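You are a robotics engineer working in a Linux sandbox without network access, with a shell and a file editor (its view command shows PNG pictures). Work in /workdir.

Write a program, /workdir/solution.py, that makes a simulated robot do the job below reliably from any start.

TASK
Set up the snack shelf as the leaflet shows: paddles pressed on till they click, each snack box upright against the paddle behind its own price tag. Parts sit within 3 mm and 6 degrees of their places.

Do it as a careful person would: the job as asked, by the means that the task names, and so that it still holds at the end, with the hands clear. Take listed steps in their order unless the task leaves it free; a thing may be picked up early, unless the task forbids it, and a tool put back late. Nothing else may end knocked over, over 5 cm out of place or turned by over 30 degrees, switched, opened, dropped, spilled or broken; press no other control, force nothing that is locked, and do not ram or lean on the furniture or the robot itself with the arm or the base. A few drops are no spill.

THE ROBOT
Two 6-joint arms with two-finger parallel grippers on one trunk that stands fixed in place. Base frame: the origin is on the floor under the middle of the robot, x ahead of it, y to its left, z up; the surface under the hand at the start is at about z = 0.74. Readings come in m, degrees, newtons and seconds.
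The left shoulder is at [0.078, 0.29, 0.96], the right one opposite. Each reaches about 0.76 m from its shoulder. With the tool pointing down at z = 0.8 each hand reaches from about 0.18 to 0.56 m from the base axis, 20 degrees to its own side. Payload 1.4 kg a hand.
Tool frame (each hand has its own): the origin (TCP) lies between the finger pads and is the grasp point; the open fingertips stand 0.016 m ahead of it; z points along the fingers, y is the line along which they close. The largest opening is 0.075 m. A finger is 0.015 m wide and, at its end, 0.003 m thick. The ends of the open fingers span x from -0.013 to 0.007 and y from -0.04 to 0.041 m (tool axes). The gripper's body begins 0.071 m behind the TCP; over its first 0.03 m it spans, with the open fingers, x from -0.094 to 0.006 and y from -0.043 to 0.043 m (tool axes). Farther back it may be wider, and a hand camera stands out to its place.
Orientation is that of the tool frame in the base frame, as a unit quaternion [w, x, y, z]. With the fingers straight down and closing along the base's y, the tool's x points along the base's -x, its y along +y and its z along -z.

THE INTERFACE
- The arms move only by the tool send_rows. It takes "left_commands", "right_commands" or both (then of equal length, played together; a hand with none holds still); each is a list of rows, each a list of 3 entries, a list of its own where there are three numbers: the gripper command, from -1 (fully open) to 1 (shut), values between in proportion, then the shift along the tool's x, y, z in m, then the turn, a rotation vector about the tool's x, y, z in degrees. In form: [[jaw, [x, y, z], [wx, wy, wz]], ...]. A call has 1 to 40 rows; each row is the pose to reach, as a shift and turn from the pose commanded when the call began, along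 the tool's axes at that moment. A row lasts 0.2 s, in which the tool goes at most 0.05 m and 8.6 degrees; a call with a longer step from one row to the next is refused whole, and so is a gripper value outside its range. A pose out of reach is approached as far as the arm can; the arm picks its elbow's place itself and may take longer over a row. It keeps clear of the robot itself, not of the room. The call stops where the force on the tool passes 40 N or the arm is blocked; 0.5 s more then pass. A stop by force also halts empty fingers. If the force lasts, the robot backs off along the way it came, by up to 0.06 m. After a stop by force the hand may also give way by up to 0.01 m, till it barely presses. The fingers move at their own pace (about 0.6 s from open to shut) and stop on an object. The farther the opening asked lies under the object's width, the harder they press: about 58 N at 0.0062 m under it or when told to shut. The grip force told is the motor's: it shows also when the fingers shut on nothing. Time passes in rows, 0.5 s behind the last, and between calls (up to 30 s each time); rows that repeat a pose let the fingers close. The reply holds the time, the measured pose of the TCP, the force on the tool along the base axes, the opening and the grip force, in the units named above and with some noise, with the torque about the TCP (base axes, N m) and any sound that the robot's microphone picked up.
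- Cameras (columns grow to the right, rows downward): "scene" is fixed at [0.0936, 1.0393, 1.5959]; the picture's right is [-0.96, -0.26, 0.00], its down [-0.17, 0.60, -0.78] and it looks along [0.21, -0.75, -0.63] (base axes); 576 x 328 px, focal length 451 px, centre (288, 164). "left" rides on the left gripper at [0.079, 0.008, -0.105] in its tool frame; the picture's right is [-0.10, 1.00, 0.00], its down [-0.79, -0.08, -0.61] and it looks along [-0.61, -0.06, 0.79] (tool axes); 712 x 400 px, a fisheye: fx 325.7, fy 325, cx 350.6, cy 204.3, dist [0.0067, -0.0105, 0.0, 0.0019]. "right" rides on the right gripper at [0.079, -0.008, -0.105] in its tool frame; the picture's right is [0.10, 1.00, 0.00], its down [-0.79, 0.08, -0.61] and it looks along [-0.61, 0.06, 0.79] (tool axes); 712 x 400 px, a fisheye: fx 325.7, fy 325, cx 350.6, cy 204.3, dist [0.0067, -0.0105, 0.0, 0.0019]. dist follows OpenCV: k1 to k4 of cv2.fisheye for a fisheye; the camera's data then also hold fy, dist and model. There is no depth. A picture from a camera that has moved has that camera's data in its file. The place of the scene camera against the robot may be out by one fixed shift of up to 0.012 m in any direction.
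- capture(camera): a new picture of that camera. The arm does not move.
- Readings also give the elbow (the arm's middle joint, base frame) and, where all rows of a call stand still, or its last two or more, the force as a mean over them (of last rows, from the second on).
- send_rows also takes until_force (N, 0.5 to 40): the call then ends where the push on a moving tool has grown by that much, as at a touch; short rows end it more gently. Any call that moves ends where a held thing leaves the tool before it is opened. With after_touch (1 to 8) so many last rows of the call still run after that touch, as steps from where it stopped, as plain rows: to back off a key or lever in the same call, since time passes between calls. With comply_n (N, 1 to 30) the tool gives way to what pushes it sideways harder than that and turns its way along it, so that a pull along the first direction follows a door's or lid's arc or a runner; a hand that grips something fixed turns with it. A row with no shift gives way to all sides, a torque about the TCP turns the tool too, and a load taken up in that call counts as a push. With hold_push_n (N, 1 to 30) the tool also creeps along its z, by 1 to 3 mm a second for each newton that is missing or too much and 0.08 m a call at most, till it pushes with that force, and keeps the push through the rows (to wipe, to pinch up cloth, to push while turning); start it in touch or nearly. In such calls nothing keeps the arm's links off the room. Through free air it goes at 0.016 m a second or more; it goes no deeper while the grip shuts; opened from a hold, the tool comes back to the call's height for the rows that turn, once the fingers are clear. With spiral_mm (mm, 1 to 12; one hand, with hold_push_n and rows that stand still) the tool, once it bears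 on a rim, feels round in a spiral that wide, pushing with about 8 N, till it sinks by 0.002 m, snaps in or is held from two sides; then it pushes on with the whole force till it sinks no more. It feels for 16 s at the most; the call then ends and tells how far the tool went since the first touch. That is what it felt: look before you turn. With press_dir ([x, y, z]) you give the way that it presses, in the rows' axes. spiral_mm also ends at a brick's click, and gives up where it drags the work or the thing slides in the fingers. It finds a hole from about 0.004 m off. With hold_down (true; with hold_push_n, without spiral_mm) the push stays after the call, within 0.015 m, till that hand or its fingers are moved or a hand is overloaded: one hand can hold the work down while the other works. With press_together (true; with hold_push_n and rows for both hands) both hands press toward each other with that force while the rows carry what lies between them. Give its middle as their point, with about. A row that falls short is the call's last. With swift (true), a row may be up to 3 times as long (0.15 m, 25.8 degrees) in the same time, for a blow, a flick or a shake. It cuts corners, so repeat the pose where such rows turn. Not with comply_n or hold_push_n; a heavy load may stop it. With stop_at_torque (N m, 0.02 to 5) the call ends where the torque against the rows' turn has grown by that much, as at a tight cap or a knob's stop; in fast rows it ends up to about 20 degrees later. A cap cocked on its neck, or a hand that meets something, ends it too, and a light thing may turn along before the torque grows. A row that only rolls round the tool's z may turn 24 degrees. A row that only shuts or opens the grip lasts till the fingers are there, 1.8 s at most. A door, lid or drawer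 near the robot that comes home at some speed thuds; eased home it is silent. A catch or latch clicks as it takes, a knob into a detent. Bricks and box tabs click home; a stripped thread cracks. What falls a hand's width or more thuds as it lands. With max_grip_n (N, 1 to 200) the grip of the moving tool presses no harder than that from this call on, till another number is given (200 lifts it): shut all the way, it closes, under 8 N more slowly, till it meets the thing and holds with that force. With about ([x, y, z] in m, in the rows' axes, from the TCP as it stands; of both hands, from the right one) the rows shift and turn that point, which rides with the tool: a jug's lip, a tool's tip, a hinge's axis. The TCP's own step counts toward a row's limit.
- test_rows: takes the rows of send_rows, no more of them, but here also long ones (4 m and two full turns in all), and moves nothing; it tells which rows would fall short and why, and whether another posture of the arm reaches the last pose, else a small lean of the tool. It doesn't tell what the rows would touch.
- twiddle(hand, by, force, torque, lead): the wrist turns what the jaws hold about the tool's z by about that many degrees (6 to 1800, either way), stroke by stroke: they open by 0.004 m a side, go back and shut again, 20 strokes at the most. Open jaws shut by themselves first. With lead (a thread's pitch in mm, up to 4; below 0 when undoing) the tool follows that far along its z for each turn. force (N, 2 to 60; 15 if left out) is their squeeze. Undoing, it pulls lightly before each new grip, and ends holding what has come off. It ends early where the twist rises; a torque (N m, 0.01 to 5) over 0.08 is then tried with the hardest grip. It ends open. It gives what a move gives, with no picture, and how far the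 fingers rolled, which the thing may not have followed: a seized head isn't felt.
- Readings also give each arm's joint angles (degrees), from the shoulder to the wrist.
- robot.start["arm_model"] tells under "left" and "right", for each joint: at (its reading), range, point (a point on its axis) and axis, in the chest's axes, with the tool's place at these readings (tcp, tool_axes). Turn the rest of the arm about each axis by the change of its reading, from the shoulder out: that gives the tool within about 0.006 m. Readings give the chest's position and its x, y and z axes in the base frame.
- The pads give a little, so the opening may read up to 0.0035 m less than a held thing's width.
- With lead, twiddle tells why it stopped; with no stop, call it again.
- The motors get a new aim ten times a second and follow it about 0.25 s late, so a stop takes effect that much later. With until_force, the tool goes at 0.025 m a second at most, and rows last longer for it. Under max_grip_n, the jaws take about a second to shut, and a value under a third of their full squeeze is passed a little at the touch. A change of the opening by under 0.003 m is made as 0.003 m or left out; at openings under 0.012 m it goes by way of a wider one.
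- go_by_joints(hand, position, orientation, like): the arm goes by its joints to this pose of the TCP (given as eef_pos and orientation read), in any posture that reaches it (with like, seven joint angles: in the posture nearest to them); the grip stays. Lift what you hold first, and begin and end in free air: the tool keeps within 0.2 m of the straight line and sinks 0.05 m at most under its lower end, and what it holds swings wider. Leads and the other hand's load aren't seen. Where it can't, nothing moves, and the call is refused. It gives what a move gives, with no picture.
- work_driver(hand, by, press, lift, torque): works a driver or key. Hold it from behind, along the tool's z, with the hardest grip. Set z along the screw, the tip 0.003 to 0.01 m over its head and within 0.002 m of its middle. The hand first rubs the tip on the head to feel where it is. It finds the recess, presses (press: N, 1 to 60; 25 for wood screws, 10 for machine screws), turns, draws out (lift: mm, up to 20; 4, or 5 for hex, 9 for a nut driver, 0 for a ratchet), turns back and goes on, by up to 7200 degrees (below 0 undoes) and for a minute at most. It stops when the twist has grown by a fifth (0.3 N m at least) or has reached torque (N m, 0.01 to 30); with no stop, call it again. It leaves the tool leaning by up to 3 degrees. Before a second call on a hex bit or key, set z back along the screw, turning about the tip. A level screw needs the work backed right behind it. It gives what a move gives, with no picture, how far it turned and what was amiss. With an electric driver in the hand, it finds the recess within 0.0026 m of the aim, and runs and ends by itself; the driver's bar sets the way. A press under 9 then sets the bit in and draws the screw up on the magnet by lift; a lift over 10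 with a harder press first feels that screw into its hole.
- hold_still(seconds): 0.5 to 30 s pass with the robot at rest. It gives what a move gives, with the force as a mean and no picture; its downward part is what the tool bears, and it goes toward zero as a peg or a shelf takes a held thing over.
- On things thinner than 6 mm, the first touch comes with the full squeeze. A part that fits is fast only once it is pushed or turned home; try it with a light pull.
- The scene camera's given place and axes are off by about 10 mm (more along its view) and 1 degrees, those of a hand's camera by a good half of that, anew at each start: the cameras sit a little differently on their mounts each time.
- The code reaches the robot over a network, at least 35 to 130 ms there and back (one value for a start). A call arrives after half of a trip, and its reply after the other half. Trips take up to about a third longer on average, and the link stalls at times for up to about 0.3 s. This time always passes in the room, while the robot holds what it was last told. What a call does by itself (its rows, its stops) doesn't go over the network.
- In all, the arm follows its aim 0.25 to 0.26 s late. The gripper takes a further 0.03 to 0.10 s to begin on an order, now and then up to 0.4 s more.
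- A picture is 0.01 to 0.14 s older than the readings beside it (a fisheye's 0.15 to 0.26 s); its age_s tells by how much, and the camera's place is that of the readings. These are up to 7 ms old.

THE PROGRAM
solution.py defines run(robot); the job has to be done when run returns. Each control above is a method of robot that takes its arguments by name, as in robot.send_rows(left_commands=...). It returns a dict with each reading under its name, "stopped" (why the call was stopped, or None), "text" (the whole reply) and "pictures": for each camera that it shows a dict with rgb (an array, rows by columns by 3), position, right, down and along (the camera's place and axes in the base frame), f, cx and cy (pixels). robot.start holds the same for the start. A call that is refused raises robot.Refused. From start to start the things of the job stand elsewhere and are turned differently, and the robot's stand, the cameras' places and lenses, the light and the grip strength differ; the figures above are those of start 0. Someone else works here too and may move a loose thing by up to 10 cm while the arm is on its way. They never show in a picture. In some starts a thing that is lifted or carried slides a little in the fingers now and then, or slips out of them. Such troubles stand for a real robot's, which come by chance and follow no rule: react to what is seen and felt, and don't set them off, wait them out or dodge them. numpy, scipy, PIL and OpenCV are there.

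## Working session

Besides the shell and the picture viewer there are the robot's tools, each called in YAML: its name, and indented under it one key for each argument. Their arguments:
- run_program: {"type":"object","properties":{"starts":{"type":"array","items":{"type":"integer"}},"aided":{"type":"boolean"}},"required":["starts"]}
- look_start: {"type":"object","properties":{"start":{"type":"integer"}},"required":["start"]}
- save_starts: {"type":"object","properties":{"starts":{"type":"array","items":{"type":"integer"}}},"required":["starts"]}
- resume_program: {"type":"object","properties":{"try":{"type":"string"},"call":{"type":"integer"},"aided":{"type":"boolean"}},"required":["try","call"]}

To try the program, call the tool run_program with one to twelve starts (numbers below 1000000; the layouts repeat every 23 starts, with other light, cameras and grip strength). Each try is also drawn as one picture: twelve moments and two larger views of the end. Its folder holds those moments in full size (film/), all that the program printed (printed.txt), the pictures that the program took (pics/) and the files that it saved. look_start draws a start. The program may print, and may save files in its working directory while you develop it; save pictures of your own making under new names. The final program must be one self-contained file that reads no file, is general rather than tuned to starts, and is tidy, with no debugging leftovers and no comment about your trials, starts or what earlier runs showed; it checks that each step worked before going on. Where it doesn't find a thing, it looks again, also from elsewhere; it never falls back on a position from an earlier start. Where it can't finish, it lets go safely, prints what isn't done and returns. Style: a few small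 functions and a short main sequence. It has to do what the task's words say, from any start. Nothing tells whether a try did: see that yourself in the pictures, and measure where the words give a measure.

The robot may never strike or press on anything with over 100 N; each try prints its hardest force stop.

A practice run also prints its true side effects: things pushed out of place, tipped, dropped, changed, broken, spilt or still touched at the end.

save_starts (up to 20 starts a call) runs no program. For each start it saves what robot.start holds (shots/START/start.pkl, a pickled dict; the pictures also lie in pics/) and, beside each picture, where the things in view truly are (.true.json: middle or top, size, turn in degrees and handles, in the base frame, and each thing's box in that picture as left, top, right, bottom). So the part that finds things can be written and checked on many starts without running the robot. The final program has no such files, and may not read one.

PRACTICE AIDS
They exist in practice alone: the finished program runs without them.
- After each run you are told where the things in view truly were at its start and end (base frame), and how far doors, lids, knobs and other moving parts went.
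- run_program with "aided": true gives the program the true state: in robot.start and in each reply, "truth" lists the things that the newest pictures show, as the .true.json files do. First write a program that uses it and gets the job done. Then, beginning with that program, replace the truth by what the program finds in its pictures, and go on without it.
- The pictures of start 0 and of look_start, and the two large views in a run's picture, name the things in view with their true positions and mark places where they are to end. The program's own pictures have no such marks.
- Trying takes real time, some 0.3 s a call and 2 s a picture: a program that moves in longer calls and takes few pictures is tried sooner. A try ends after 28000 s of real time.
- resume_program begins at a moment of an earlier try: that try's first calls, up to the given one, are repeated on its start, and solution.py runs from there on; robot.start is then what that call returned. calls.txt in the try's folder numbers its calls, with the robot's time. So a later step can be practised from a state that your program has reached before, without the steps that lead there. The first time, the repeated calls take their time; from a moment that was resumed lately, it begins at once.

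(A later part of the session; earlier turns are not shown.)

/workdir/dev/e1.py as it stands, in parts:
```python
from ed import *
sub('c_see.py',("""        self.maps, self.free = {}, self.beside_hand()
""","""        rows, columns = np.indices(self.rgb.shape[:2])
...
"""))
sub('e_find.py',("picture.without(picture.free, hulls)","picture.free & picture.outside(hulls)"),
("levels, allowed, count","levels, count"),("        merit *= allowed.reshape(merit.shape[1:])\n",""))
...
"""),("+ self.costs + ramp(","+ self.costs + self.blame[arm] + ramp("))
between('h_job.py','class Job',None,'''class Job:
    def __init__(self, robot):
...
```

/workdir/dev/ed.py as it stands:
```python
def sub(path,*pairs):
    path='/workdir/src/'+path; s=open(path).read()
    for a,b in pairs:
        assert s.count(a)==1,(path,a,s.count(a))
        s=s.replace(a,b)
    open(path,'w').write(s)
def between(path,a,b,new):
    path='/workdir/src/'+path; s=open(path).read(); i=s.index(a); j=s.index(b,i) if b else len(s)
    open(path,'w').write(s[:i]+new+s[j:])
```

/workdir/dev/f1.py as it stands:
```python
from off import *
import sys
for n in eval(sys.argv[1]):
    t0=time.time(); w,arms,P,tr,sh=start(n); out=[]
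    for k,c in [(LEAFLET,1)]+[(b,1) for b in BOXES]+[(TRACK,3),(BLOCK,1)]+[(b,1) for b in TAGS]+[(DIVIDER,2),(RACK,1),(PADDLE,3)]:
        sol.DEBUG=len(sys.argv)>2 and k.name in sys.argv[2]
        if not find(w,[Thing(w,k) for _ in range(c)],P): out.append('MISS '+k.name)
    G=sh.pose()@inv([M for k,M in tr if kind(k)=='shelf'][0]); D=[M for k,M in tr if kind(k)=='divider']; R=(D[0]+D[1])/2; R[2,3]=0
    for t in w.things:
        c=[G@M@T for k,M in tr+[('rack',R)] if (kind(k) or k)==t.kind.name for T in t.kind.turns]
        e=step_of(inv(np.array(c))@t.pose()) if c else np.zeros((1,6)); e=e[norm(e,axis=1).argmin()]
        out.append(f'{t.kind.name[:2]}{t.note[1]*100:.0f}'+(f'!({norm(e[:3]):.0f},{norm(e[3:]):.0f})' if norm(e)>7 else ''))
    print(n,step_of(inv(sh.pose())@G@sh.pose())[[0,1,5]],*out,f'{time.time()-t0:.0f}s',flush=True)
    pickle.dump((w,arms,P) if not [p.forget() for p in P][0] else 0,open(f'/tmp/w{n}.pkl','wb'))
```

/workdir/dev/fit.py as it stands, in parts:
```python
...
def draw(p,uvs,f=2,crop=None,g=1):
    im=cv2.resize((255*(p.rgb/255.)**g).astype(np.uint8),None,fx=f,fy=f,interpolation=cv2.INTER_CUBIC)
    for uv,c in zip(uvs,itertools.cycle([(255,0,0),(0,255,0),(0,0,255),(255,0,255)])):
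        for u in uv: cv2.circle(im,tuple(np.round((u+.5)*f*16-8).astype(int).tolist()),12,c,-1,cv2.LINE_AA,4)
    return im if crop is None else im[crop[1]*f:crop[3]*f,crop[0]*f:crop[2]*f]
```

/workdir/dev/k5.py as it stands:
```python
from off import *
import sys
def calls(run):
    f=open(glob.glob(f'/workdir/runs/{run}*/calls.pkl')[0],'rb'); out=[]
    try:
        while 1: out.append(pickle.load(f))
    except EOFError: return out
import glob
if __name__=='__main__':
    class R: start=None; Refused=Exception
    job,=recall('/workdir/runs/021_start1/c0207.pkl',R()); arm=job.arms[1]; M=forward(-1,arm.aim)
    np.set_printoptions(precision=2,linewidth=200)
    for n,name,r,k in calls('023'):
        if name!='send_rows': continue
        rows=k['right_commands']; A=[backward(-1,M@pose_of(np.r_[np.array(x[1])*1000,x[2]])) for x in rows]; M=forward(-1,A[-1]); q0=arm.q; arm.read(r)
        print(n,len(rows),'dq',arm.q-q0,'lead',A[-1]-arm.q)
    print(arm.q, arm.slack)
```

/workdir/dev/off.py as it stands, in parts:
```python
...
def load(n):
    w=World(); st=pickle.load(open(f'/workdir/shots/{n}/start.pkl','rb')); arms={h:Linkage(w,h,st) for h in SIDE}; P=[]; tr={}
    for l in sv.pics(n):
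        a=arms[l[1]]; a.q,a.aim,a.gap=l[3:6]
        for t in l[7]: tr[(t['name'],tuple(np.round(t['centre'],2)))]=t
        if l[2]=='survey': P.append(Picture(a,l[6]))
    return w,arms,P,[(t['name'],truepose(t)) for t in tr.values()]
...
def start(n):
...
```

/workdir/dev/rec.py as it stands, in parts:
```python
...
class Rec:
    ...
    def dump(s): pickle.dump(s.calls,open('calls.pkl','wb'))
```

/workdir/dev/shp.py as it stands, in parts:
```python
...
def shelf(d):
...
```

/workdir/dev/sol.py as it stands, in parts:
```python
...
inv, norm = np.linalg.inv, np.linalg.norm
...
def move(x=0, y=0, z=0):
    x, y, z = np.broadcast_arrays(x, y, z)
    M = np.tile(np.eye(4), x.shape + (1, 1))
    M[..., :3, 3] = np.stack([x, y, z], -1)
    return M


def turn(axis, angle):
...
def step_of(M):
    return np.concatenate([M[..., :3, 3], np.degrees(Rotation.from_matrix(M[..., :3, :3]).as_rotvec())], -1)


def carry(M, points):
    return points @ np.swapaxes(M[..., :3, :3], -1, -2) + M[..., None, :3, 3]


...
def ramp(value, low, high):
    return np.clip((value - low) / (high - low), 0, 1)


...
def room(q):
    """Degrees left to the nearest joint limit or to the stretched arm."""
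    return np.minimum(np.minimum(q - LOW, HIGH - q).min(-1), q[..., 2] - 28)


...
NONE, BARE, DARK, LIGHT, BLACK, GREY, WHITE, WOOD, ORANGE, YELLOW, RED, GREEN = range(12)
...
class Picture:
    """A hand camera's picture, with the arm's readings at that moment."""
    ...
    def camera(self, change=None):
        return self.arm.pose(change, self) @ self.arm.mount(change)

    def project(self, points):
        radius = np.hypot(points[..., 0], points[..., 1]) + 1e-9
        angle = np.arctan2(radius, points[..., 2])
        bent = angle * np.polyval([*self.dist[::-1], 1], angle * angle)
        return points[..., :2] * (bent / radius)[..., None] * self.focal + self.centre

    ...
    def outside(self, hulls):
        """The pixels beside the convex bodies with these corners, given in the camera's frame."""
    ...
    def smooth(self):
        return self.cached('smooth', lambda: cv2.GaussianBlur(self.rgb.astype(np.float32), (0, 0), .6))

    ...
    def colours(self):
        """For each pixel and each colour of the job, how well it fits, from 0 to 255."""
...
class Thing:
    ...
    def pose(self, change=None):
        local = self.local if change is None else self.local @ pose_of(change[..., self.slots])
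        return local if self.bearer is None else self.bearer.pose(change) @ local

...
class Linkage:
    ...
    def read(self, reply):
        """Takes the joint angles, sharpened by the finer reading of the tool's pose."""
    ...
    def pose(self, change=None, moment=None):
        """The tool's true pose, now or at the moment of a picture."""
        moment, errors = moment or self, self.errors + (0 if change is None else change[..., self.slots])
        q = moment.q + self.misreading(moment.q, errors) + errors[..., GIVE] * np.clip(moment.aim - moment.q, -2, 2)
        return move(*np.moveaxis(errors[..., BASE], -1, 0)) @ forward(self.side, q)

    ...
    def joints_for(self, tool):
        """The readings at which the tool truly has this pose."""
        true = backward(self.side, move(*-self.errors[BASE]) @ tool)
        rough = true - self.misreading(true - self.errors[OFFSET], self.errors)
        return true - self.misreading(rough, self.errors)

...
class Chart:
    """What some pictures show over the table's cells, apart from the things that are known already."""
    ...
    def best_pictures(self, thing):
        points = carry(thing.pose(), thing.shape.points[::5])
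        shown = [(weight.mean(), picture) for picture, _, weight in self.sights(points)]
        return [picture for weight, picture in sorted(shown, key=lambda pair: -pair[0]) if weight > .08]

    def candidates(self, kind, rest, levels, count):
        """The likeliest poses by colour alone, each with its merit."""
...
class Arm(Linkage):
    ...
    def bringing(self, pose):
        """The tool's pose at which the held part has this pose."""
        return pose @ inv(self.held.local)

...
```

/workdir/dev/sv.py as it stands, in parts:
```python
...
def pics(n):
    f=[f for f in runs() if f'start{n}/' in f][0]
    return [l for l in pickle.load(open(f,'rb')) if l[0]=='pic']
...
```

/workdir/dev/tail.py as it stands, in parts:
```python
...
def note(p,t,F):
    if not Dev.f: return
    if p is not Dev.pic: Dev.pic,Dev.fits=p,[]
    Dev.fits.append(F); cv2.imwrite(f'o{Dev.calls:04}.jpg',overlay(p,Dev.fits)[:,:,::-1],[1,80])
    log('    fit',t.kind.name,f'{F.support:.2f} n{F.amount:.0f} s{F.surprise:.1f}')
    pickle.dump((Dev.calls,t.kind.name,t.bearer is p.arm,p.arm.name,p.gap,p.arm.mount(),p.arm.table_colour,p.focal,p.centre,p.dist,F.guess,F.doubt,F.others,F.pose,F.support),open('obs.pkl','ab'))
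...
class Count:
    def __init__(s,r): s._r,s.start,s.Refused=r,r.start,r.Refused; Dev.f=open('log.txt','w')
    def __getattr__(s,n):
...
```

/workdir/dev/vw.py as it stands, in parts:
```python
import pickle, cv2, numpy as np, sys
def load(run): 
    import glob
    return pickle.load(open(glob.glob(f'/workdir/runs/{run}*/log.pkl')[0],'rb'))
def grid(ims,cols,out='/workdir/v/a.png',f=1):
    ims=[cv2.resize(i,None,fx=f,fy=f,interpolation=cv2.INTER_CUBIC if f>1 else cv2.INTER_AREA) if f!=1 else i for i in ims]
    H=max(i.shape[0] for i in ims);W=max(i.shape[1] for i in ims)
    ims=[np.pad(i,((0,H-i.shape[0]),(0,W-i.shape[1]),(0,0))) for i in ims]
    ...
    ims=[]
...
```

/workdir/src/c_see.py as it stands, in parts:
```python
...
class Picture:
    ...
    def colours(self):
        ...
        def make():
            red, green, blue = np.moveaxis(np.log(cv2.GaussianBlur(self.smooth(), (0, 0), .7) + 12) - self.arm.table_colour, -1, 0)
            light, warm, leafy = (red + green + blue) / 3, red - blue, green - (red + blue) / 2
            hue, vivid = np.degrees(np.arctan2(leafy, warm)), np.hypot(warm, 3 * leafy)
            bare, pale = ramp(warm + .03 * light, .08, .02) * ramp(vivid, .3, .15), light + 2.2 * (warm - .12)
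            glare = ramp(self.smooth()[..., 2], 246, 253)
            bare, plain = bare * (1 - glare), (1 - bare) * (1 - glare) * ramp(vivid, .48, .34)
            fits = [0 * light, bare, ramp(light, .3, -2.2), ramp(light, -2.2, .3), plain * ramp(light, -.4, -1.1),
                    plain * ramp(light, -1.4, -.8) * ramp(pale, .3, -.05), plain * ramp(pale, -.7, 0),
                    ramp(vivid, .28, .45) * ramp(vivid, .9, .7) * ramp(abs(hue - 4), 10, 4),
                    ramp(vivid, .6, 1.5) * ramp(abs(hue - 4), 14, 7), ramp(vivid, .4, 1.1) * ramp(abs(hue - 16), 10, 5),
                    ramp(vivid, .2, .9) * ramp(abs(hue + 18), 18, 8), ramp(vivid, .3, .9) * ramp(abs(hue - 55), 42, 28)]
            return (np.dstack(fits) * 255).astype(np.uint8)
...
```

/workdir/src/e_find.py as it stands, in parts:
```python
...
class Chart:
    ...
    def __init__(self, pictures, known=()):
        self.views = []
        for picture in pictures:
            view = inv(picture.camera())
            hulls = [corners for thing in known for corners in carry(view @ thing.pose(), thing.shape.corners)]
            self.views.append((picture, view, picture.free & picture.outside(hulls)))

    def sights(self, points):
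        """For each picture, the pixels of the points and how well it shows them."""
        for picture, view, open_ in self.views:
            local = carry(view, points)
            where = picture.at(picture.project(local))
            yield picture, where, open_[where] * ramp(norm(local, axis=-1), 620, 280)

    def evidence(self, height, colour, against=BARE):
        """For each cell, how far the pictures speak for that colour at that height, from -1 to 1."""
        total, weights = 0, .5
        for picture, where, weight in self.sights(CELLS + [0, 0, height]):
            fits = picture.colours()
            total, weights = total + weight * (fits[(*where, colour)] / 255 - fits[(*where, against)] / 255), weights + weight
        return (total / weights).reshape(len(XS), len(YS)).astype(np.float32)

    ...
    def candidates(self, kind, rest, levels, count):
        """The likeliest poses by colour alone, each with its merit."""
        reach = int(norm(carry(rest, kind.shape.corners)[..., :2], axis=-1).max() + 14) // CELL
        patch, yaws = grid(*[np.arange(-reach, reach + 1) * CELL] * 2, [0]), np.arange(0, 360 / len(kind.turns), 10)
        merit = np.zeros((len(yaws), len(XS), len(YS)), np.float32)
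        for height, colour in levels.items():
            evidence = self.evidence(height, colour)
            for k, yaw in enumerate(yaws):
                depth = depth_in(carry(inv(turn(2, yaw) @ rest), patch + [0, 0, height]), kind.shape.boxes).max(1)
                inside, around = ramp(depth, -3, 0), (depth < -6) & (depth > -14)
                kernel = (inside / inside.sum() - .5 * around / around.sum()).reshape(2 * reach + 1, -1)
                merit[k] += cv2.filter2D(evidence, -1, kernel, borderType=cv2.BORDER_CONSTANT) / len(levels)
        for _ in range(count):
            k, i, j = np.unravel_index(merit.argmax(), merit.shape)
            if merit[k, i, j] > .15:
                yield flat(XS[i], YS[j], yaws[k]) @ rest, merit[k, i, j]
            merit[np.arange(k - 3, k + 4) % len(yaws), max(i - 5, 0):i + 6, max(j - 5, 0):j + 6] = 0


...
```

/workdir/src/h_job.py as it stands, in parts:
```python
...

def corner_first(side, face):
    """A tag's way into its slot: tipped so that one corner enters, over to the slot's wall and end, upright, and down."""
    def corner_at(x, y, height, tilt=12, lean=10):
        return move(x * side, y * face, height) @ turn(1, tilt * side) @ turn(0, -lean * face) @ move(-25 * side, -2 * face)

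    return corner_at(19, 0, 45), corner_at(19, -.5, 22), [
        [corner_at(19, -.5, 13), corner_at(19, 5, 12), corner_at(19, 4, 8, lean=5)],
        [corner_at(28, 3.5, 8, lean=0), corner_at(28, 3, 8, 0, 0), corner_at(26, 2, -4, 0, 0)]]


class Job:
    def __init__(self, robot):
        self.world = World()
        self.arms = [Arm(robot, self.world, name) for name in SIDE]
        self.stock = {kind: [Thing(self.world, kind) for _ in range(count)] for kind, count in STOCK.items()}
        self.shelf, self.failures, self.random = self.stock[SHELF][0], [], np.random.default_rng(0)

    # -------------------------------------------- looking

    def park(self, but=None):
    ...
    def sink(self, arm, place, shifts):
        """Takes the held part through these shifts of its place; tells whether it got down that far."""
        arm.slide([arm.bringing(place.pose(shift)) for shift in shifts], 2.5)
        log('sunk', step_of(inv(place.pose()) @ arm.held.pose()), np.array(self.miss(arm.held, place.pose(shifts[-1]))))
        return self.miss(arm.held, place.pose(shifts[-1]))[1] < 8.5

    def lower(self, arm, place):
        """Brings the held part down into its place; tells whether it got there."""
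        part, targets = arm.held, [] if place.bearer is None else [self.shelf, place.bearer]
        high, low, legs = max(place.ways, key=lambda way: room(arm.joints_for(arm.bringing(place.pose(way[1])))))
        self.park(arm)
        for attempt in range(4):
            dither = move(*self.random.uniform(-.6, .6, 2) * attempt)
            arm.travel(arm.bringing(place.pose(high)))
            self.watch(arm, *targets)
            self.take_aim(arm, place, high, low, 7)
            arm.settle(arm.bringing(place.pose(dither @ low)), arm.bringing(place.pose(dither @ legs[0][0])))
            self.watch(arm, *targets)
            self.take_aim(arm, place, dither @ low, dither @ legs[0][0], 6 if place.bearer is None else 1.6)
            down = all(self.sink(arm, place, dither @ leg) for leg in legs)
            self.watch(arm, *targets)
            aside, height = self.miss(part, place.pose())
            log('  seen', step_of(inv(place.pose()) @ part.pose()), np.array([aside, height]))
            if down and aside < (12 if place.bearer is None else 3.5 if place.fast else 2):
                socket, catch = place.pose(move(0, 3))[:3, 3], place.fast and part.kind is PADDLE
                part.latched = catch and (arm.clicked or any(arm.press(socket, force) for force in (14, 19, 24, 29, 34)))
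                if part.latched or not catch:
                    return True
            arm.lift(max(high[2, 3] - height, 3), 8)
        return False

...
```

```bash
cd /workdir; grep -E "^\[44\] +(tag block|[a-z]* tag|rack)" runs/028_start13/log.txt | head -24; ls runs/028_start13/pics | head -30 | tr '\n' ' '
```

```text
[44]     tag block [580. 600.   0.] 0 0.6 0.37
[44]     tag block [592. 588.   0.] 90 0.59 0.39
[44]     tag block [616. 600.   0.] 0 0.59 0.34
[44]     tag block [640. 600.   0.] 0 0.58 0.21
[44]     tag block [664. 600.   0.] 0 0.56 0.22
[44]     tag block [636. 588.   0.] 80 0.55 0.33
[44]     yellow tag [ 496.  -362.2    4. ] 90 0.71 0.59
[44]     yellow tag [ 488. -360.    4.] 130 0.45 0.34
[44]     yellow tag [ 499.5 -379.1    4. ] 46 0.38 0.41
[44]     yellow tag [363.4 748.    4. ] 91 0.37 0.37
[44]     yellow tag [ 493.8 -349.5    4. ] 59 0.33 0.39
[44]     yellow tag [ 486.9 -358.4    4. ] -2 0.32 0.33
[44]     red tag [ 423.3 -363.2    4. ] 90 0.49 0.51
[44]     red tag [ 426.2 -373.1    4. ] 48 0.28 0.31
[44]     red tag [ 420.3 -379.8    4. ] 131 0.26 0.41
[44]     red tag [392. 248.   4.] 0 0.26 0.0
[44]     red tag [ 423.9 -358.6    4. ] 91 0.25 0.5
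[44]     red tag [408.  68.   4.] 10 0.24 0.0
[44]     green tag [377.1 613.    4. ] 90 0.49 0.5
[44]     green tag [ 459.8 -363.2    4. ] 92 0.47 0.51
[44]     green tag [463.1 597.    4. ] 89 0.41 0.36
[44]     green tag [397.2 626.4   4. ] 42 0.4 0.33
[44]     green tag [376.9 578.8   4. ] 91 0.4 0.42
[44]     green tag [402.8 556.3   4. ] 1 0.38 0.51
000_left.json 000_left.png 000_right.json 000_right.png 000_scene.json 000_scene.png 006_left.json 006_left.png 008_left.json 008_left.png 011_left.json 011_left.png 013_left.json 013_left.png 015_left.json 015_left.png 018_left.json 018_left.png 020_left.json 020_left.png 023_left.json 023_left.png 025_left.json 025_left.png 027_left.json 027_left.png 031_right.json 031_right.png 033_right.json 033_right.png 
```

```bash
cd /workdir; ls runs/028_start13/pics/*.png | tr '\n' ' ' | sed 's#runs/028_start13/pics/##g' | cut -c1-900; cd dev; python3 -c "
import cv2,glob
from vw import grid
f=sorted(glob.glob('/workdir/runs/028_start13/pics/*right.png'))[1:11]
grid([cv2.imread(f[i])[:,:,::-1].copy() for i in (0,1,6,9)],2,f=1)"
```

```text
000_left.png 000_right.png 000_scene.png 006_left.png 008_left.png 011_left.png 013_left.png 015_left.png 018_left.png 020_left.png 023_left.png 025_left.png 027_left.png 031_right.png 033_right.png 036_right.png 038_right.png 040_right.png 043_right.png 045_right.png 048_right.png 050_right.png 052_right.png 056_left.png 058_left.png 061_left.png 063_left.png 065_left.png 068_left.png 070_left.png 072_left.png 075_left.png 077_left.png 081_right.png 083_right.png 085_right.png 088_right.png 090_right.png 092_right.png 095_right.png 097_right.png 099_right.png 101_right.png 105_left.png 107_left.png 109_left.png 112_left.png 114_left.png 116_left.png 118_left.png 121_left.png 123_left.png 125_left.png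 128_right.png 131_right.png 133_right.png 135_right.png 137_right.png 140_right.png 142_right.png 144_right.png 146_right.png 148_right.png 
```

View /workdir/v/a.png

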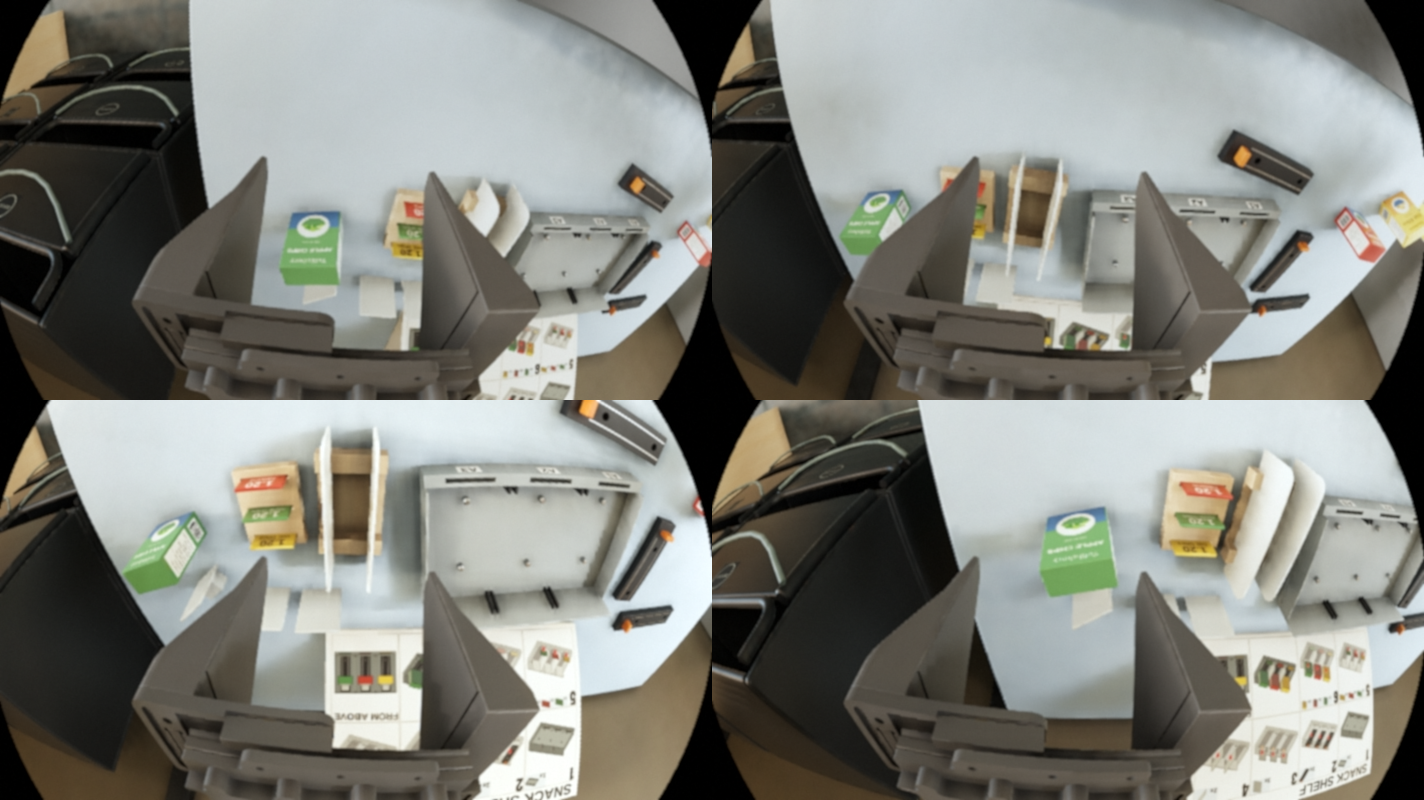

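```bash
cat > /tmp/e.py <<'EOF'
from ed import *
sub('e_find.py',('''            self.views.append((picture, view, picture.free & picture.outside(hulls)))
''','''            self.views.append((picture, view, picture.free & picture.outside(hulls)))

    def table(self):
        """The cells that lie within the outline of the largest bare patch."""
        bare = cv2.morphologyEx(np.uint8(self.evidence(0, BARE, NONE) > .3), cv2.MORPH_OPEN, np.ones((5, 5)))
        patches, table = cv2.findContours(bare, cv2.RETR_EXTERNAL, cv2.CHAIN_APPROX_SIMPLE)[0], np.zeros_like(bare)
        if patches:
            cv2.fillConvexPoly(table, cv2.convexHull(max(patches, key=cv2.contourArea)), 1)
        return cv2.dilate(table, np.ones((9, 9)))
'''),('''        for _ in range(count):
''','''        merit *= self.table()
        for _ in range(count):
'''))
between('h_job.py','def corner_first','class Job','''def corner_first(side, face):
    """A tag's way into its slot: tipped so that one corner enters, over to the slot's wall and to its end, and down."""
    def corner_at(x, y, height, tilt=5, lean=6):
        return move(x * side, y * face, height) @ turn(1, tilt * side) @ turn(0, -lean * face) @ move(-25 * side, -2 * face)

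    return corner_at(21, -1, 45), corner_at(21, -.5, 23), [[
        corner_at(21, 0, 14), corner_at(21, 4, 12), corner_at(21, 16, 11), corner_at(30, 9, 10), corner_at(38, 7, 9),
        corner_at(35, 5, 3, 3, 2), corner_at(27, 2.5, -4, 1, 0)]]


''')
sub('h_job.py',('''        high, low, legs = max(place.ways, key=lambda way: room(arm.joints_for(arm.bringing(place.pose(way[1])))))
        self.park(arm)
        for attempt in range(4):
''','''        rooms = [room(arm.joints_for(arm.bringing(place.pose(low)))) for _, low, _ in place.ways]
        ways = [place.ways[i] for i in np.argsort(rooms)[::-1] if rooms[i] >= min(max(rooms), 5)]
        self.park(arm)
        for attempt, (high, low, legs) in zip(range(4), itertools.cycle(ways)):
'''),('[1] < 8.5','[1] < 10'))
EOF
cd /workdir/dev; PYTHONPATH=. python3 /tmp/e.py
python3 - <<'EOF'
s=open('tail.py').read()
s=s.replace("Dev.f=open('log.txt','w')","Dev.f=open('log.txt','w'); pickle.dump(r.start,open('start.pkl','wb'))")
open('tail.py','w').write(s)
EOF
cat > rp.py <<'EOF'
"""replay the survey of a run offline: rp.py RUN [RUN...]"""
from off import *
import sys,glob,json,os,re
from k5 import calls
class Replay:
    Refused=Exception
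    def __init__(s,run):
        s.d=d=glob.glob(f'/workdir/runs/{run}')[0]; s.calls=calls(run+'/.'[:0]) if 0 else []
        f=open(d+'/calls.pkl','rb')
        try:
            while 1: s.calls.append(pickle.load(f))
        except EOFError: pass
        s.n=int(d.split('start')[1]); s.start=pickle.load(open(d+'/start.pkl' if os.path.exists(d+'/start.pkl') else f'/workdir/shots/{s.n}/start.pkl','rb'))
        s.pics=sorted((p for p in glob.glob(d+'/pics/*.png') if '/000_' not in p),key=lambda p:int(os.path.basename(p).split('_')[0])); s.i=s.k=0
    def capture(s,camera):
        while s.calls[s.i][1]!='capture': s.i+=1
        s.i+=1; p=s.pics[s.k]; s.k+=1; assert camera in os.path.basename(p)
        return {'pictures':{camera:{**s.start['pictures'][camera],'rgb':cv2.imread(p)[:,:,::-1].copy()}}}
    def send_rows(s,**k):
        if s.calls[s.i][1]=='capture': return {**s.calls[s.i-1][2],'text':''}
        s.i+=1
        if 'hand' not in k:
            while s.calls[s.i][1]=='send_rows' and list(k)[0] in s.calls[s.i][3]: s.i+=1
        return {**s.calls[s.i-1][2],'text':''}
    go_by_joints=send_rows
def layout(n):
    import p1
    return [({'block':'tag block','tag':c+' tag','box':c+' box'}.get(k,k),M) for k,c,M in p1.layout(n%23)]
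def survey(run):
    r=Replay(run); job=Job(r); keep={}
    job.look_again=lambda *a: None; ts=job.take_stock
    def take_stock(p): keep['p']=p; return ts(p)
    job.take_stock=take_stock; job.survey(); return r,job,keep['p']
if __name__=='__main__':
    for run in sys.argv[1:]:
        t0=time.process_time(); r,job,P=survey(run); tr=layout(r.n); out=[]
        G=job.shelf.pose()@inv([M for k,M in tr if k=='shelf'][0])
        for k,ts in job.stock.items():
            for t in ts:
                if not t.known: out.append('MISS:'+k.name); continue
                c=[G@M@T for kk,M in tr if kk==k.name for T in k.turns]
                e=step_of(inv(np.array(c))@t.pose()) if c else np.zeros((1,6)); e=e[norm(e,axis=1).argmin()]
                out.append(f'{k.name[:2]}{t.note[1]*100:.0f}'+(f'!({norm(e[:3]):.0f},{norm(e[3:]):.0f})' if norm(e)>9 else ''))
        print(run,*out,f'{time.process_time()-t0:.0f}s',flush=True)
EOF
export OMP_NUM_THREADS=1; python3 rp.py 028_start13 & python3 rp.py 028_start2 028_start5; wait
```

```text
028_start13 sh90 le86 ye87 re91 gr84 tr95 tr95 tr91 MISS:tag block MISS:yellow tag MISS:red tag MISS:green tag di88 di82 MISS:rack pa87 pa82 pa75 31s
028_start2 sh91 le82 ye84 re83 gr76 tr94 tr93 tr95 MISS:tag block MISS:yellow tag re65 MISS:green tag di89 di76 MISS:rack pa81 pa79 pa77 32s
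028_start5 sh80 le91 ye86 re87 gr83 tr92 tr93 tr93 ta90 ye79 re77 gr78 di91 di84 MISS:rack pa83 pa82 pa79 30s
```

```bash
cd /workdir/dev; cat > /tmp/t.py <<'EOF'
from rp import *
ims=[]
for run in '028_start13','028_start2':
    r,job,P=survey(run); ch=Chart(P); tr=layout(r.n); G=job.shelf.pose()@inv([M for k,M in tr if k=='shelf'][0])
    M=G@[M for k,M in tr if k=='tag block'][0]; t=job.stock[BLOCK][0]; t.put(None,M,ON_TABLE*3+.1)
    p=ch.best_pictures(t)[0]; u=p.project(carry(inv(p.camera())@M,np.array([[0,0,14.]])))[0].astype(int)
    sl=np.s_[max(u[1]-80,0):max(u[1]-80,0)+160,max(u[0]-110,0):max(u[0]-110,0)+220]; F=job.world.fit(p,t,3); print(F.support,p.arm.table_colour,np.exp(p.arm.table_colour)-12)
    c=p.colours(); ims+= [cv2.resize(draw(p,[F],1)[sl],None,fx=2,fy=2),cv2.resize(np.ascontiguousarray(c[sl][...,[WOOD,WHITE,BARE]]),None,fx=2,fy=2)]
    e=ch.evidence(12,WOOD); ims.append(cv2.resize(np.uint8(np.dstack([e.clip(0,1),ch.table()*.3,(-e).clip(0,1)])*255),(440,320)))
    pts=carry(inv(p.camera())@M,grid((-30,30),(-40,-18,18,40),[14])); px=p.smooth()[p.at(p.project(pts))]
    red,green,blue=(np.log(px+12)-p.arm.table_colour).T; warm,leafy=red-blue,green-(red+blue)/2
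    print(np.c_[px,np.degrees(np.arctan2(leafy,warm)),100*np.hypot(warm,3*leafy)].round())
    print([(round(m,2),pose[:2,3]) for pose,m in ch.candidates(BLOCK,*BLOCK.rests[0],6)],M[:2,3])
sheet(ims,3,f=1)
EOF
PYTHONPATH=. python3 /tmp/t.py
```

```text
Traceback (most recent call last):
  File "/tmp/t.py", line 1, in <module>
    from rp import *
  File "/workdir/dev/rp.py", line 2, in <module>
    from off import *
  File "/workdir/dev/off.py", line 3, in <module>
    from sol import *
  File "/workdir/dev/sol.py", line 10, in <module>
    import cv2
ModuleNotFoundError: No module named 'cv2'
```

View /workdir/v/a.png

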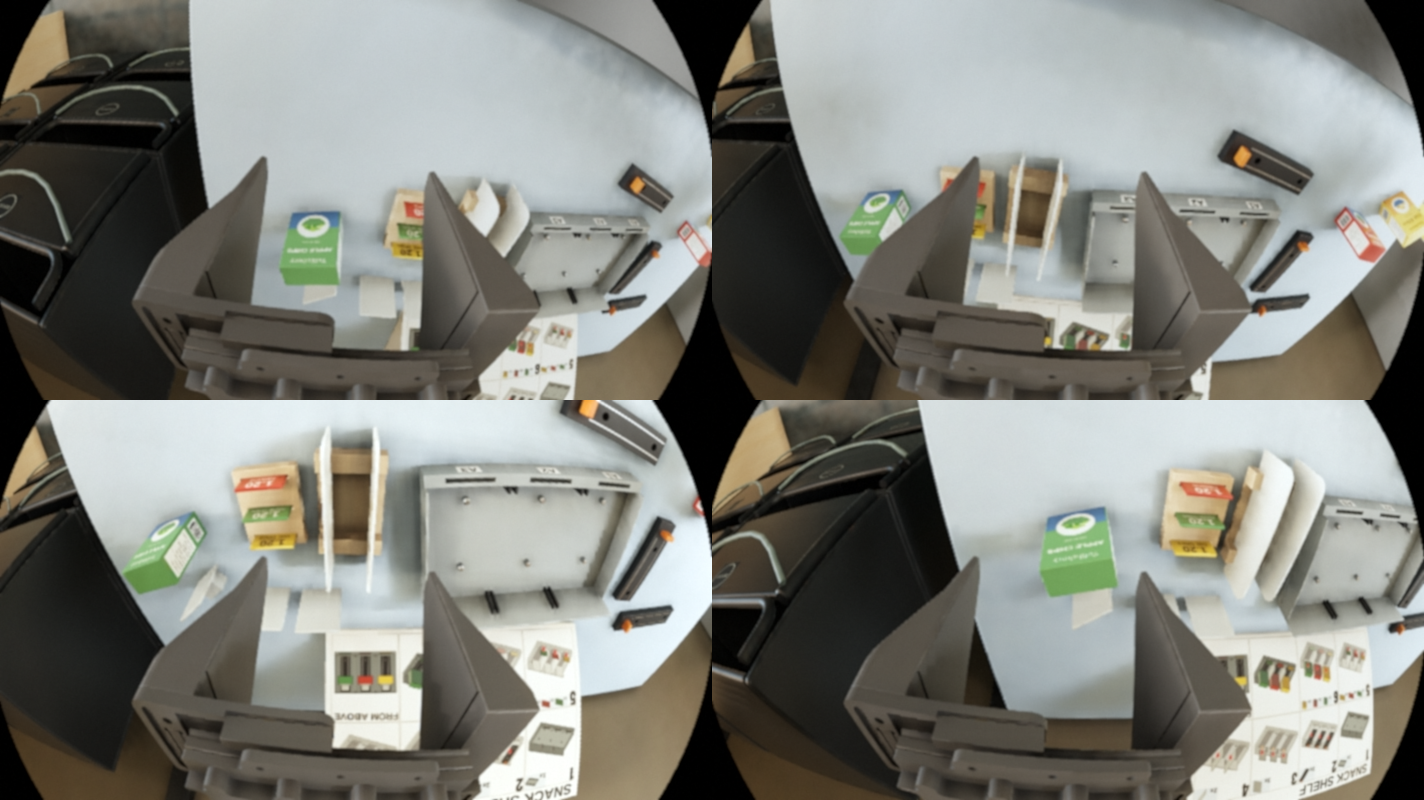

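```bash
cd /workdir/dev; cat > py <<'EOF'
#!/bin/bash
cd /workdir/dev; OMP_NUM_THREADS=1 PYTHONPATH=/workdir/dev:$PYTHONPATH python3 "$@"
EOF
chmod +x py; ./py /tmp/t.py
```

```text
0.7140712795473206 [5.3 5.4 5.4] [193.2 202.4 204.2]
[[213. 185. 139.   7.  48.]
 [194. 165. 115.   8.  58.]
 [198. 170. 121.   7.  54.]
 [179. 151. 105.   7.  58.]
 [237. 222. 190.   5.  27.]
 [235. 221. 189.   6.  27.]
 [205. 203. 158.  18.  41.]
 [213. 190. 135.  10.  54.]]
[(np.float32(0.6), array([580., 600.])), (np.float32(0.59), array([592., 588.])), (np.float32(0.59), array([616., 600.])), (np.float32(0.58), array([640., 600.])), (np.float32(0.56), array([664., 600.])), (np.float32(0.55), array([632., 588.]))] [ 458.1 -361.4]
0.8431005535316081 [5.5 5.5 5.4] [223.2 223.4 215.5]
[[173. 132.  84.   6.  65.]
 [166. 129.  81.   7.  66.]
 [236. 205. 155.   7.  39.]
 [237. 207. 160.   6.  36.]
 [237. 205. 158.   6.  36.]
 [249. 222. 177.   7.  30.]
 [250. 223. 181.   6.  29.]
 [238. 203. 108.  16.  92.]]
[(np.float32(0.55), array([620., 644.])), (np.float32(0.55), array([576., 628.])), (np.float32(0.54), array([644., 644.])), (np.float32(0.54), array([624., 628.])), (np.float32(0.53), array([596., 644.])), (np.float32(0.53), array([600., 628.]))] [ 398.6 -315.2]
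```

View /workdir/v/a.png

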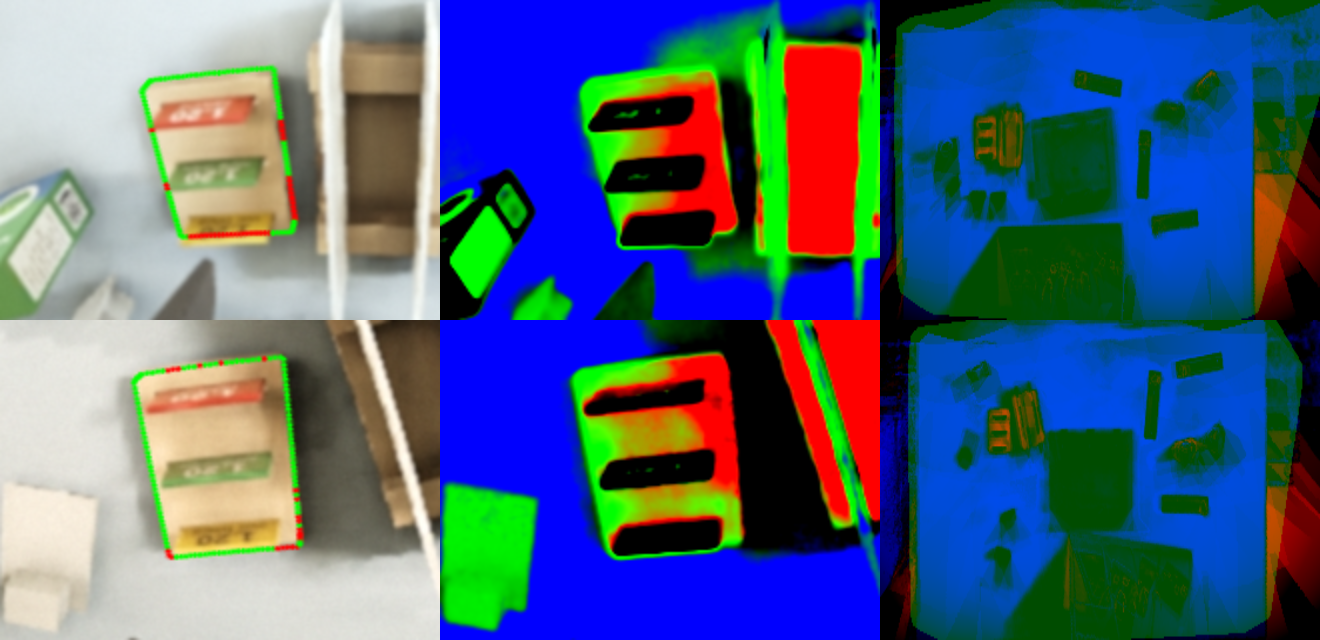

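```bash
cat > /tmp/e.py <<'EOF'
from ed import *
sub('e_find.py',("BARE, NONE) > .3), cv2.MORPH_OPEN, np.ones((5, 5)))","BARE, NONE) > .5), cv2.MORPH_OPEN, np.ones((11, 11)))"),("cv2.dilate(table, np.ones((9, 9)))","cv2.dilate(table, np.ones((7, 7)))"))
sub('c_see.py',("ramp(vivid, .28, .45) * ramp(vivid, .9, .7) * ramp(abs(hue - 4), 10, 4)","ramp(vivid, .22, .36) * ramp(vivid, .9, .7) * ramp(abs(hue - 5), 10, 4)"))
EOF
cd /workdir/dev; ./py /tmp/e.py; sed -i 's/if not find(w,\[Thing(w,k) for _ in range(c)\],P): out/if not find(w,[Thing(w,k) for _ in range(c)],P): out/' f1.py; (./py rp.py 028_start13 028_start2 028_start5; ./py f1.py "range(0,5)") > /tmp/o1 2>&1 & ./py f1.py "range(5,14)"; wait; cat /tmp/o1
```

```text
5 [ -3.2 -15.2   1.5] MISS green tag sh86 le87 ye80 re85 gr80 tr92 tr92 tr92 ta84 ye80 re79 di88 di87 ra78 pa85 pa81 pa80 27s
6 [-6.5 -6.2  0.3] MISS leaflet MISS paddle sh90 ye89 re81 gr85 tr96 tr96 tr90 ta80 ye75 re73 gr70 di88 di83 ra79 pa85 25s
7 [ 5.2  0.1 -0.3] sh79 le85 ye86 re87 gr89 tr93 tr91 tr94 ta82 ye80 re80 gr82 di91 di80 ra81 pa88 pa82 pa79 26s
8 [  1.2 -10.5  -0.4] sh89 le91 ye81 re82 gr86 tr95 tr96 tr90 ta89 ye77 re77 gr82 di86 di77 ra78 pa84 pa87 pa78 26s
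9 [-1.  -4.7 -0.4] MISS green tag sh74 le85 ye83 re74 gr87 tr95 tr95 tr94 ta81 ye70 re75 di83 di84 ra79 pa86 pa81 pa77 26s
10 [ 4.6 -3.9 -0.6] MISS track sh79 le81 ye90 re85 gr87 tr93 ta86 ye80 re80 gr83 di86 di85 ra80 pa79 pa83 pa80 25s
11 [20.4  9.2 -0.5] MISS paddle sh73 le83 ye86 re86 gr86 tr92!(7,1) tr94 tr95 ta85 ye77 re78 gr76 di85 di75 ra76 pa77 pa76 25s
12 [-5.8  7.5  0.9] MISS paddle sh84 le87 ye82 re80 gr85 tr93 tr92 tr90 ta85 ye74 re77 gr78 di86 di83 ra72 pa82 pa81 26s
13 [-2.2  1.1  0.2] MISS tag block MISS yellow tag MISS red tag MISS green tag MISS rack sh93 le86 ye89 re88 gr73 tr95 tr94 tr92 di85 di83 pa88 pa82 pa78 25s
028_start13 sh90 le86 ye87 re91 gr84 tr95 tr95 tr91 MISS:tag block MISS:yellow tag MISS:red tag MISS:green tag di88 di82 MISS:rack pa87 pa82 pa75 32s
028_start2 sh91 le82 ye84 re83 gr71 tr94 tr93 tr95 ta65!(106,15) MISS:yellow tag re65 MISS:green tag di90 di76 ra83 pa80 pa79 pa77 30s
028_start5 sh80 le91 ye86 re87 gr83 tr92 tr93 tr93 ta90 ye80 re77 gr79 di91 di84 ra78 pa81 pa81 pa78 27s
0 [ -0.5 -20.3   0.6] MISS green tag sh90 le89 ye85 re76 gr78 tr90 tr95 tr90 ta90 ye76 re79 di87 di86 ra72 pa87 pa88 pa86 26s
1 [-2.  -1.6 -0.2] sh92 le77 ye87 re86 gr83 tr94 tr95 tr93 ta85 ye80 re78 gr79 di88 di80 ra82 pa87 pa85 pa84 24s
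2 [  -3. -495.   90.] MISS red box MISS green box MISS track MISS divider MISS rack le79 ye81!(686,76) ta76!(242,89) ye78!(289,90) re74!(194,90) gr76!(242,90) di72!(194,90) pa86!(319,101) pa79!(423,90) pa77!(391,116) 24s
3 [-4.1 -9.1  0.6] sh92 le85 ye83 re75 gr67 tr95 tr95 tr96 ta79 ye78 re77 gr75 di88 di85 ra72 pa82 pa80 pa78 24s
4 [-6.7 -5.3  0.6] MISS leaflet MISS green box MISS track MISS divider MISS rack MISS paddle sh87 ye82 re81!(759,49) tr94 tr94 ta89 ye73 re79 gr72 di63!(48,1) 24s
```

```bash
cd /workdir/dev; cat >> rp.py <<'EOF'
EOF
python3 - <<'EOF'
s=open('rp.py').read()
s=s.replace('''    r=Replay(run); job=Job(r); keep={}
''','''    if run.isdigit():
        r=type('R',(),dict(n=int(run),start=pickle.load(open(f'/workdir/shots/{run}/start.pkl','rb')))); job=Job(r); L=sv.pics(r.n)
        def look_from(a,views):
            P=[]
            for l in L:
                if l[1]==a.name and l[2]=='survey': a.q,a.aim,a.gap=l[3:6]; P.append(Picture(a,l[6]))
            return P
        job.look_from=look_from
        for a in job.arms: a.resume=lambda q: None
    else: r=Replay(run); job=Job(r)
    keep={}
''').replace("keep['p']=p; return ts(p)","keep['p']=p; return ts(p) if full else True").replace("def survey(run):","def survey(run,full=True):")
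s=s.replace("G=job.shelf.pose()@","G=np.eye(4) if not job.shelf.known else job.shelf.pose()@")
open('rp.py','w').write(s)
EOF
cat > /tmp/t.py <<'EOF'
from rp import *
ims=[]
for run in ['028_start13','028_start2','2','4','6','10','11','12','13']:
    r,job,P=survey(run,False); ch=Chart(P); e=ch.evidence(0,BARE,NONE); w=ch.evidence(12,WOOD,NONE)
    ims.append(np.uint8(np.dstack([w,ch.table()*.25,e])*255))
sheet(ims,3,f=1.2)
EOF
./py /tmp/t.py
```

```text
(no output)
```

View /workdir/v/a.png

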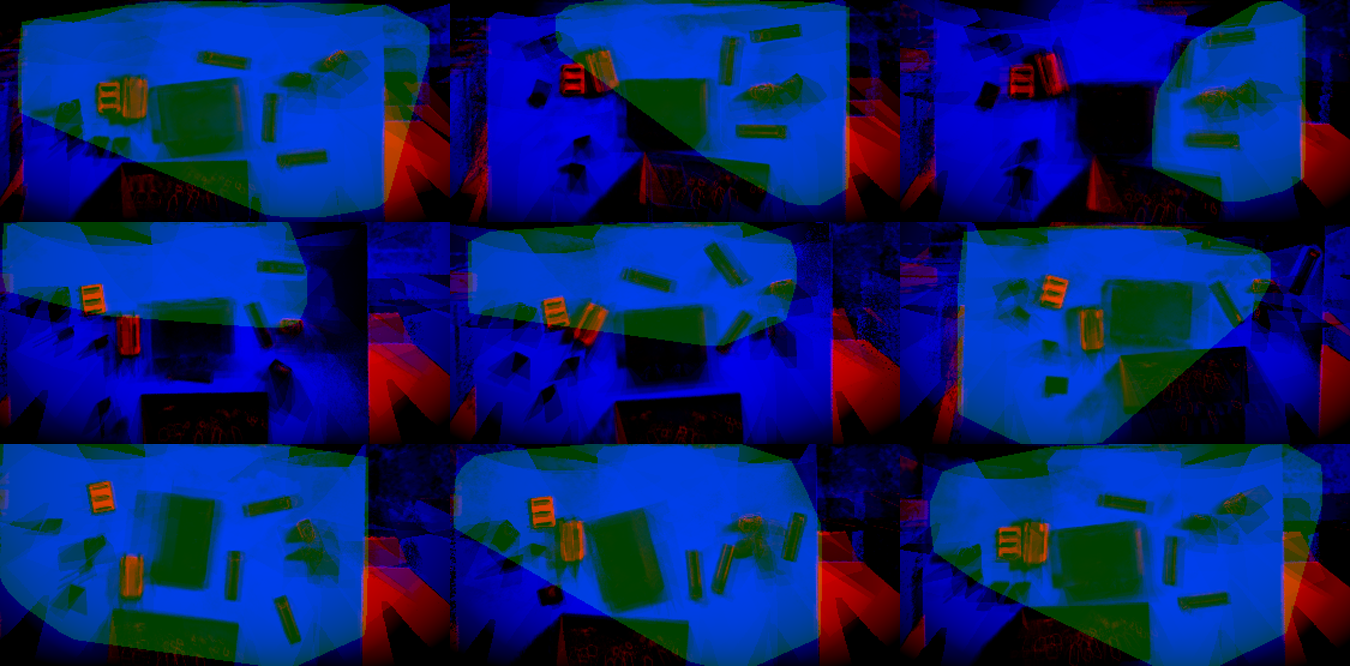

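```bash
cat > /tmp/e.py <<'EOF'
from ed import *
between('e_find.py','    def table(self)','    def sights','')
sub('e_find.py',("        merit *= self.table()\n",""),("""            evidence = self.evidence(height, colour)
""","""            evidence = self.evidence(height, colour)
            evidence -= cv2.morphologyEx(evidence.clip(0), cv2.MORPH_OPEN, np.ones((reach + 3, reach + 3)))  # patches too large
"""),("colour, against=BARE):","colour):"),("fits[(*where, against)]","fits[(*where, BARE)]"))
EOF
cd /workdir/dev; ./py /tmp/e.py; ./py rp.py 028_start13 028_start2 028_start5 0 1 2 3 4 > /tmp/o1 2>&1 & ./py rp.py 5 6 7 8 9 10 11 12 13; wait; cat /tmp/o1
```

```text
5 sh86 le87 ye80 re85 gr80 tr92 tr92 tr92 ta84 ye80 re79 gr75 di88 di87 ra78 pa85 pa82 pa79 24s
6 sh90 le83 ye88 re80 gr85 tr96 tr96 tr90 ta80 ye75 re73 gr71 di88 di83 ra78 pa86 pa79 pa75 24s
7 sh79 le85 ye86 re87 gr89 tr93 tr91 tr94 ta82 ye80 re80 gr82 di91 di80 ra81 pa88 pa82 pa79 24s
8 sh89 le91 ye81 re82 gr86 tr95 tr96 tr90 ta89 ye77 re77 gr82 di86 di77 ra78 pa84 pa87 pa78 21s
9 sh74 le85 ye82 re75 gr86 tr95 tr95 tr94 ta81 ye71 re73 MISS:green tag di83 di90 ra80 pa85 pa81 pa77 27s
10 sh83 le81 ye91 re85 gr87 tr93 tr93 MISS:track ta87 ye81 re82 gr83 di86 di85 ra79 pa84 pa78 pa80 26s
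11 sh73 le83 ye86 re86 gr86 tr92 tr94 tr95 ta85 ye77 re78 gr76 di85 di75 ra76 pa77 pa76 pa81 64s
12 sh84 le87 ye82 re80 gr85 tr93 tr92 tr90 ta85 ye74 re77 gr78 di86 di83 ra72 pa82 pa81 pa73 25s
13 sh93 le83 ye89 re88 gr73 tr95 tr94 tr92 ta77 ye78 re74 gr72 di84 di83 ra65 pa88 pa82 pa78 24s
028_start13 sh91 le86 ye88 re91 gr83 tr95 tr95 tr91 ta67 ye77 re68 gr73 di89 di83 ra73 pa87 pa84 pa75 25s
028_start2 sh91 le82 ye84 re83 gr76 tr94 tr93 tr95 ta76 ye75 re76 gr77 di89 di77 ra84 pa81 pa78 pa79 23s
028_start5 sh80 le91 ye86 re87 gr83 tr92 tr93 tr93 ta90 ye80 re77 gr79 di91 di84 ra78 pa81 pa81 pa78 23s
0 sh90 le89 ye84 re75 gr77 tr89 tr95 tr90 ta89 ye76 re80 MISS:green tag di86 di86 ra72 pa87 pa88 pa86 24s
1 sh92 le77 ye87 re86 gr83 tr94 tr95 tr93 ta85 ye80 re78 gr79 di88 di80 ra82 pa87 pa85 pa84 24s
2 sh90 le86 ye86 re80 gr77 tr94 tr90 tr95 ta73 ye76 re70 gr76 di90 di73 ra81 pa84 pa77 pa77 24s
./py: line 2:  6872 Killed                     OMP_NUM_THREADS=1 PYTHONPATH=/workdir/dev:$PYTHONPATH python3 "$@"
```

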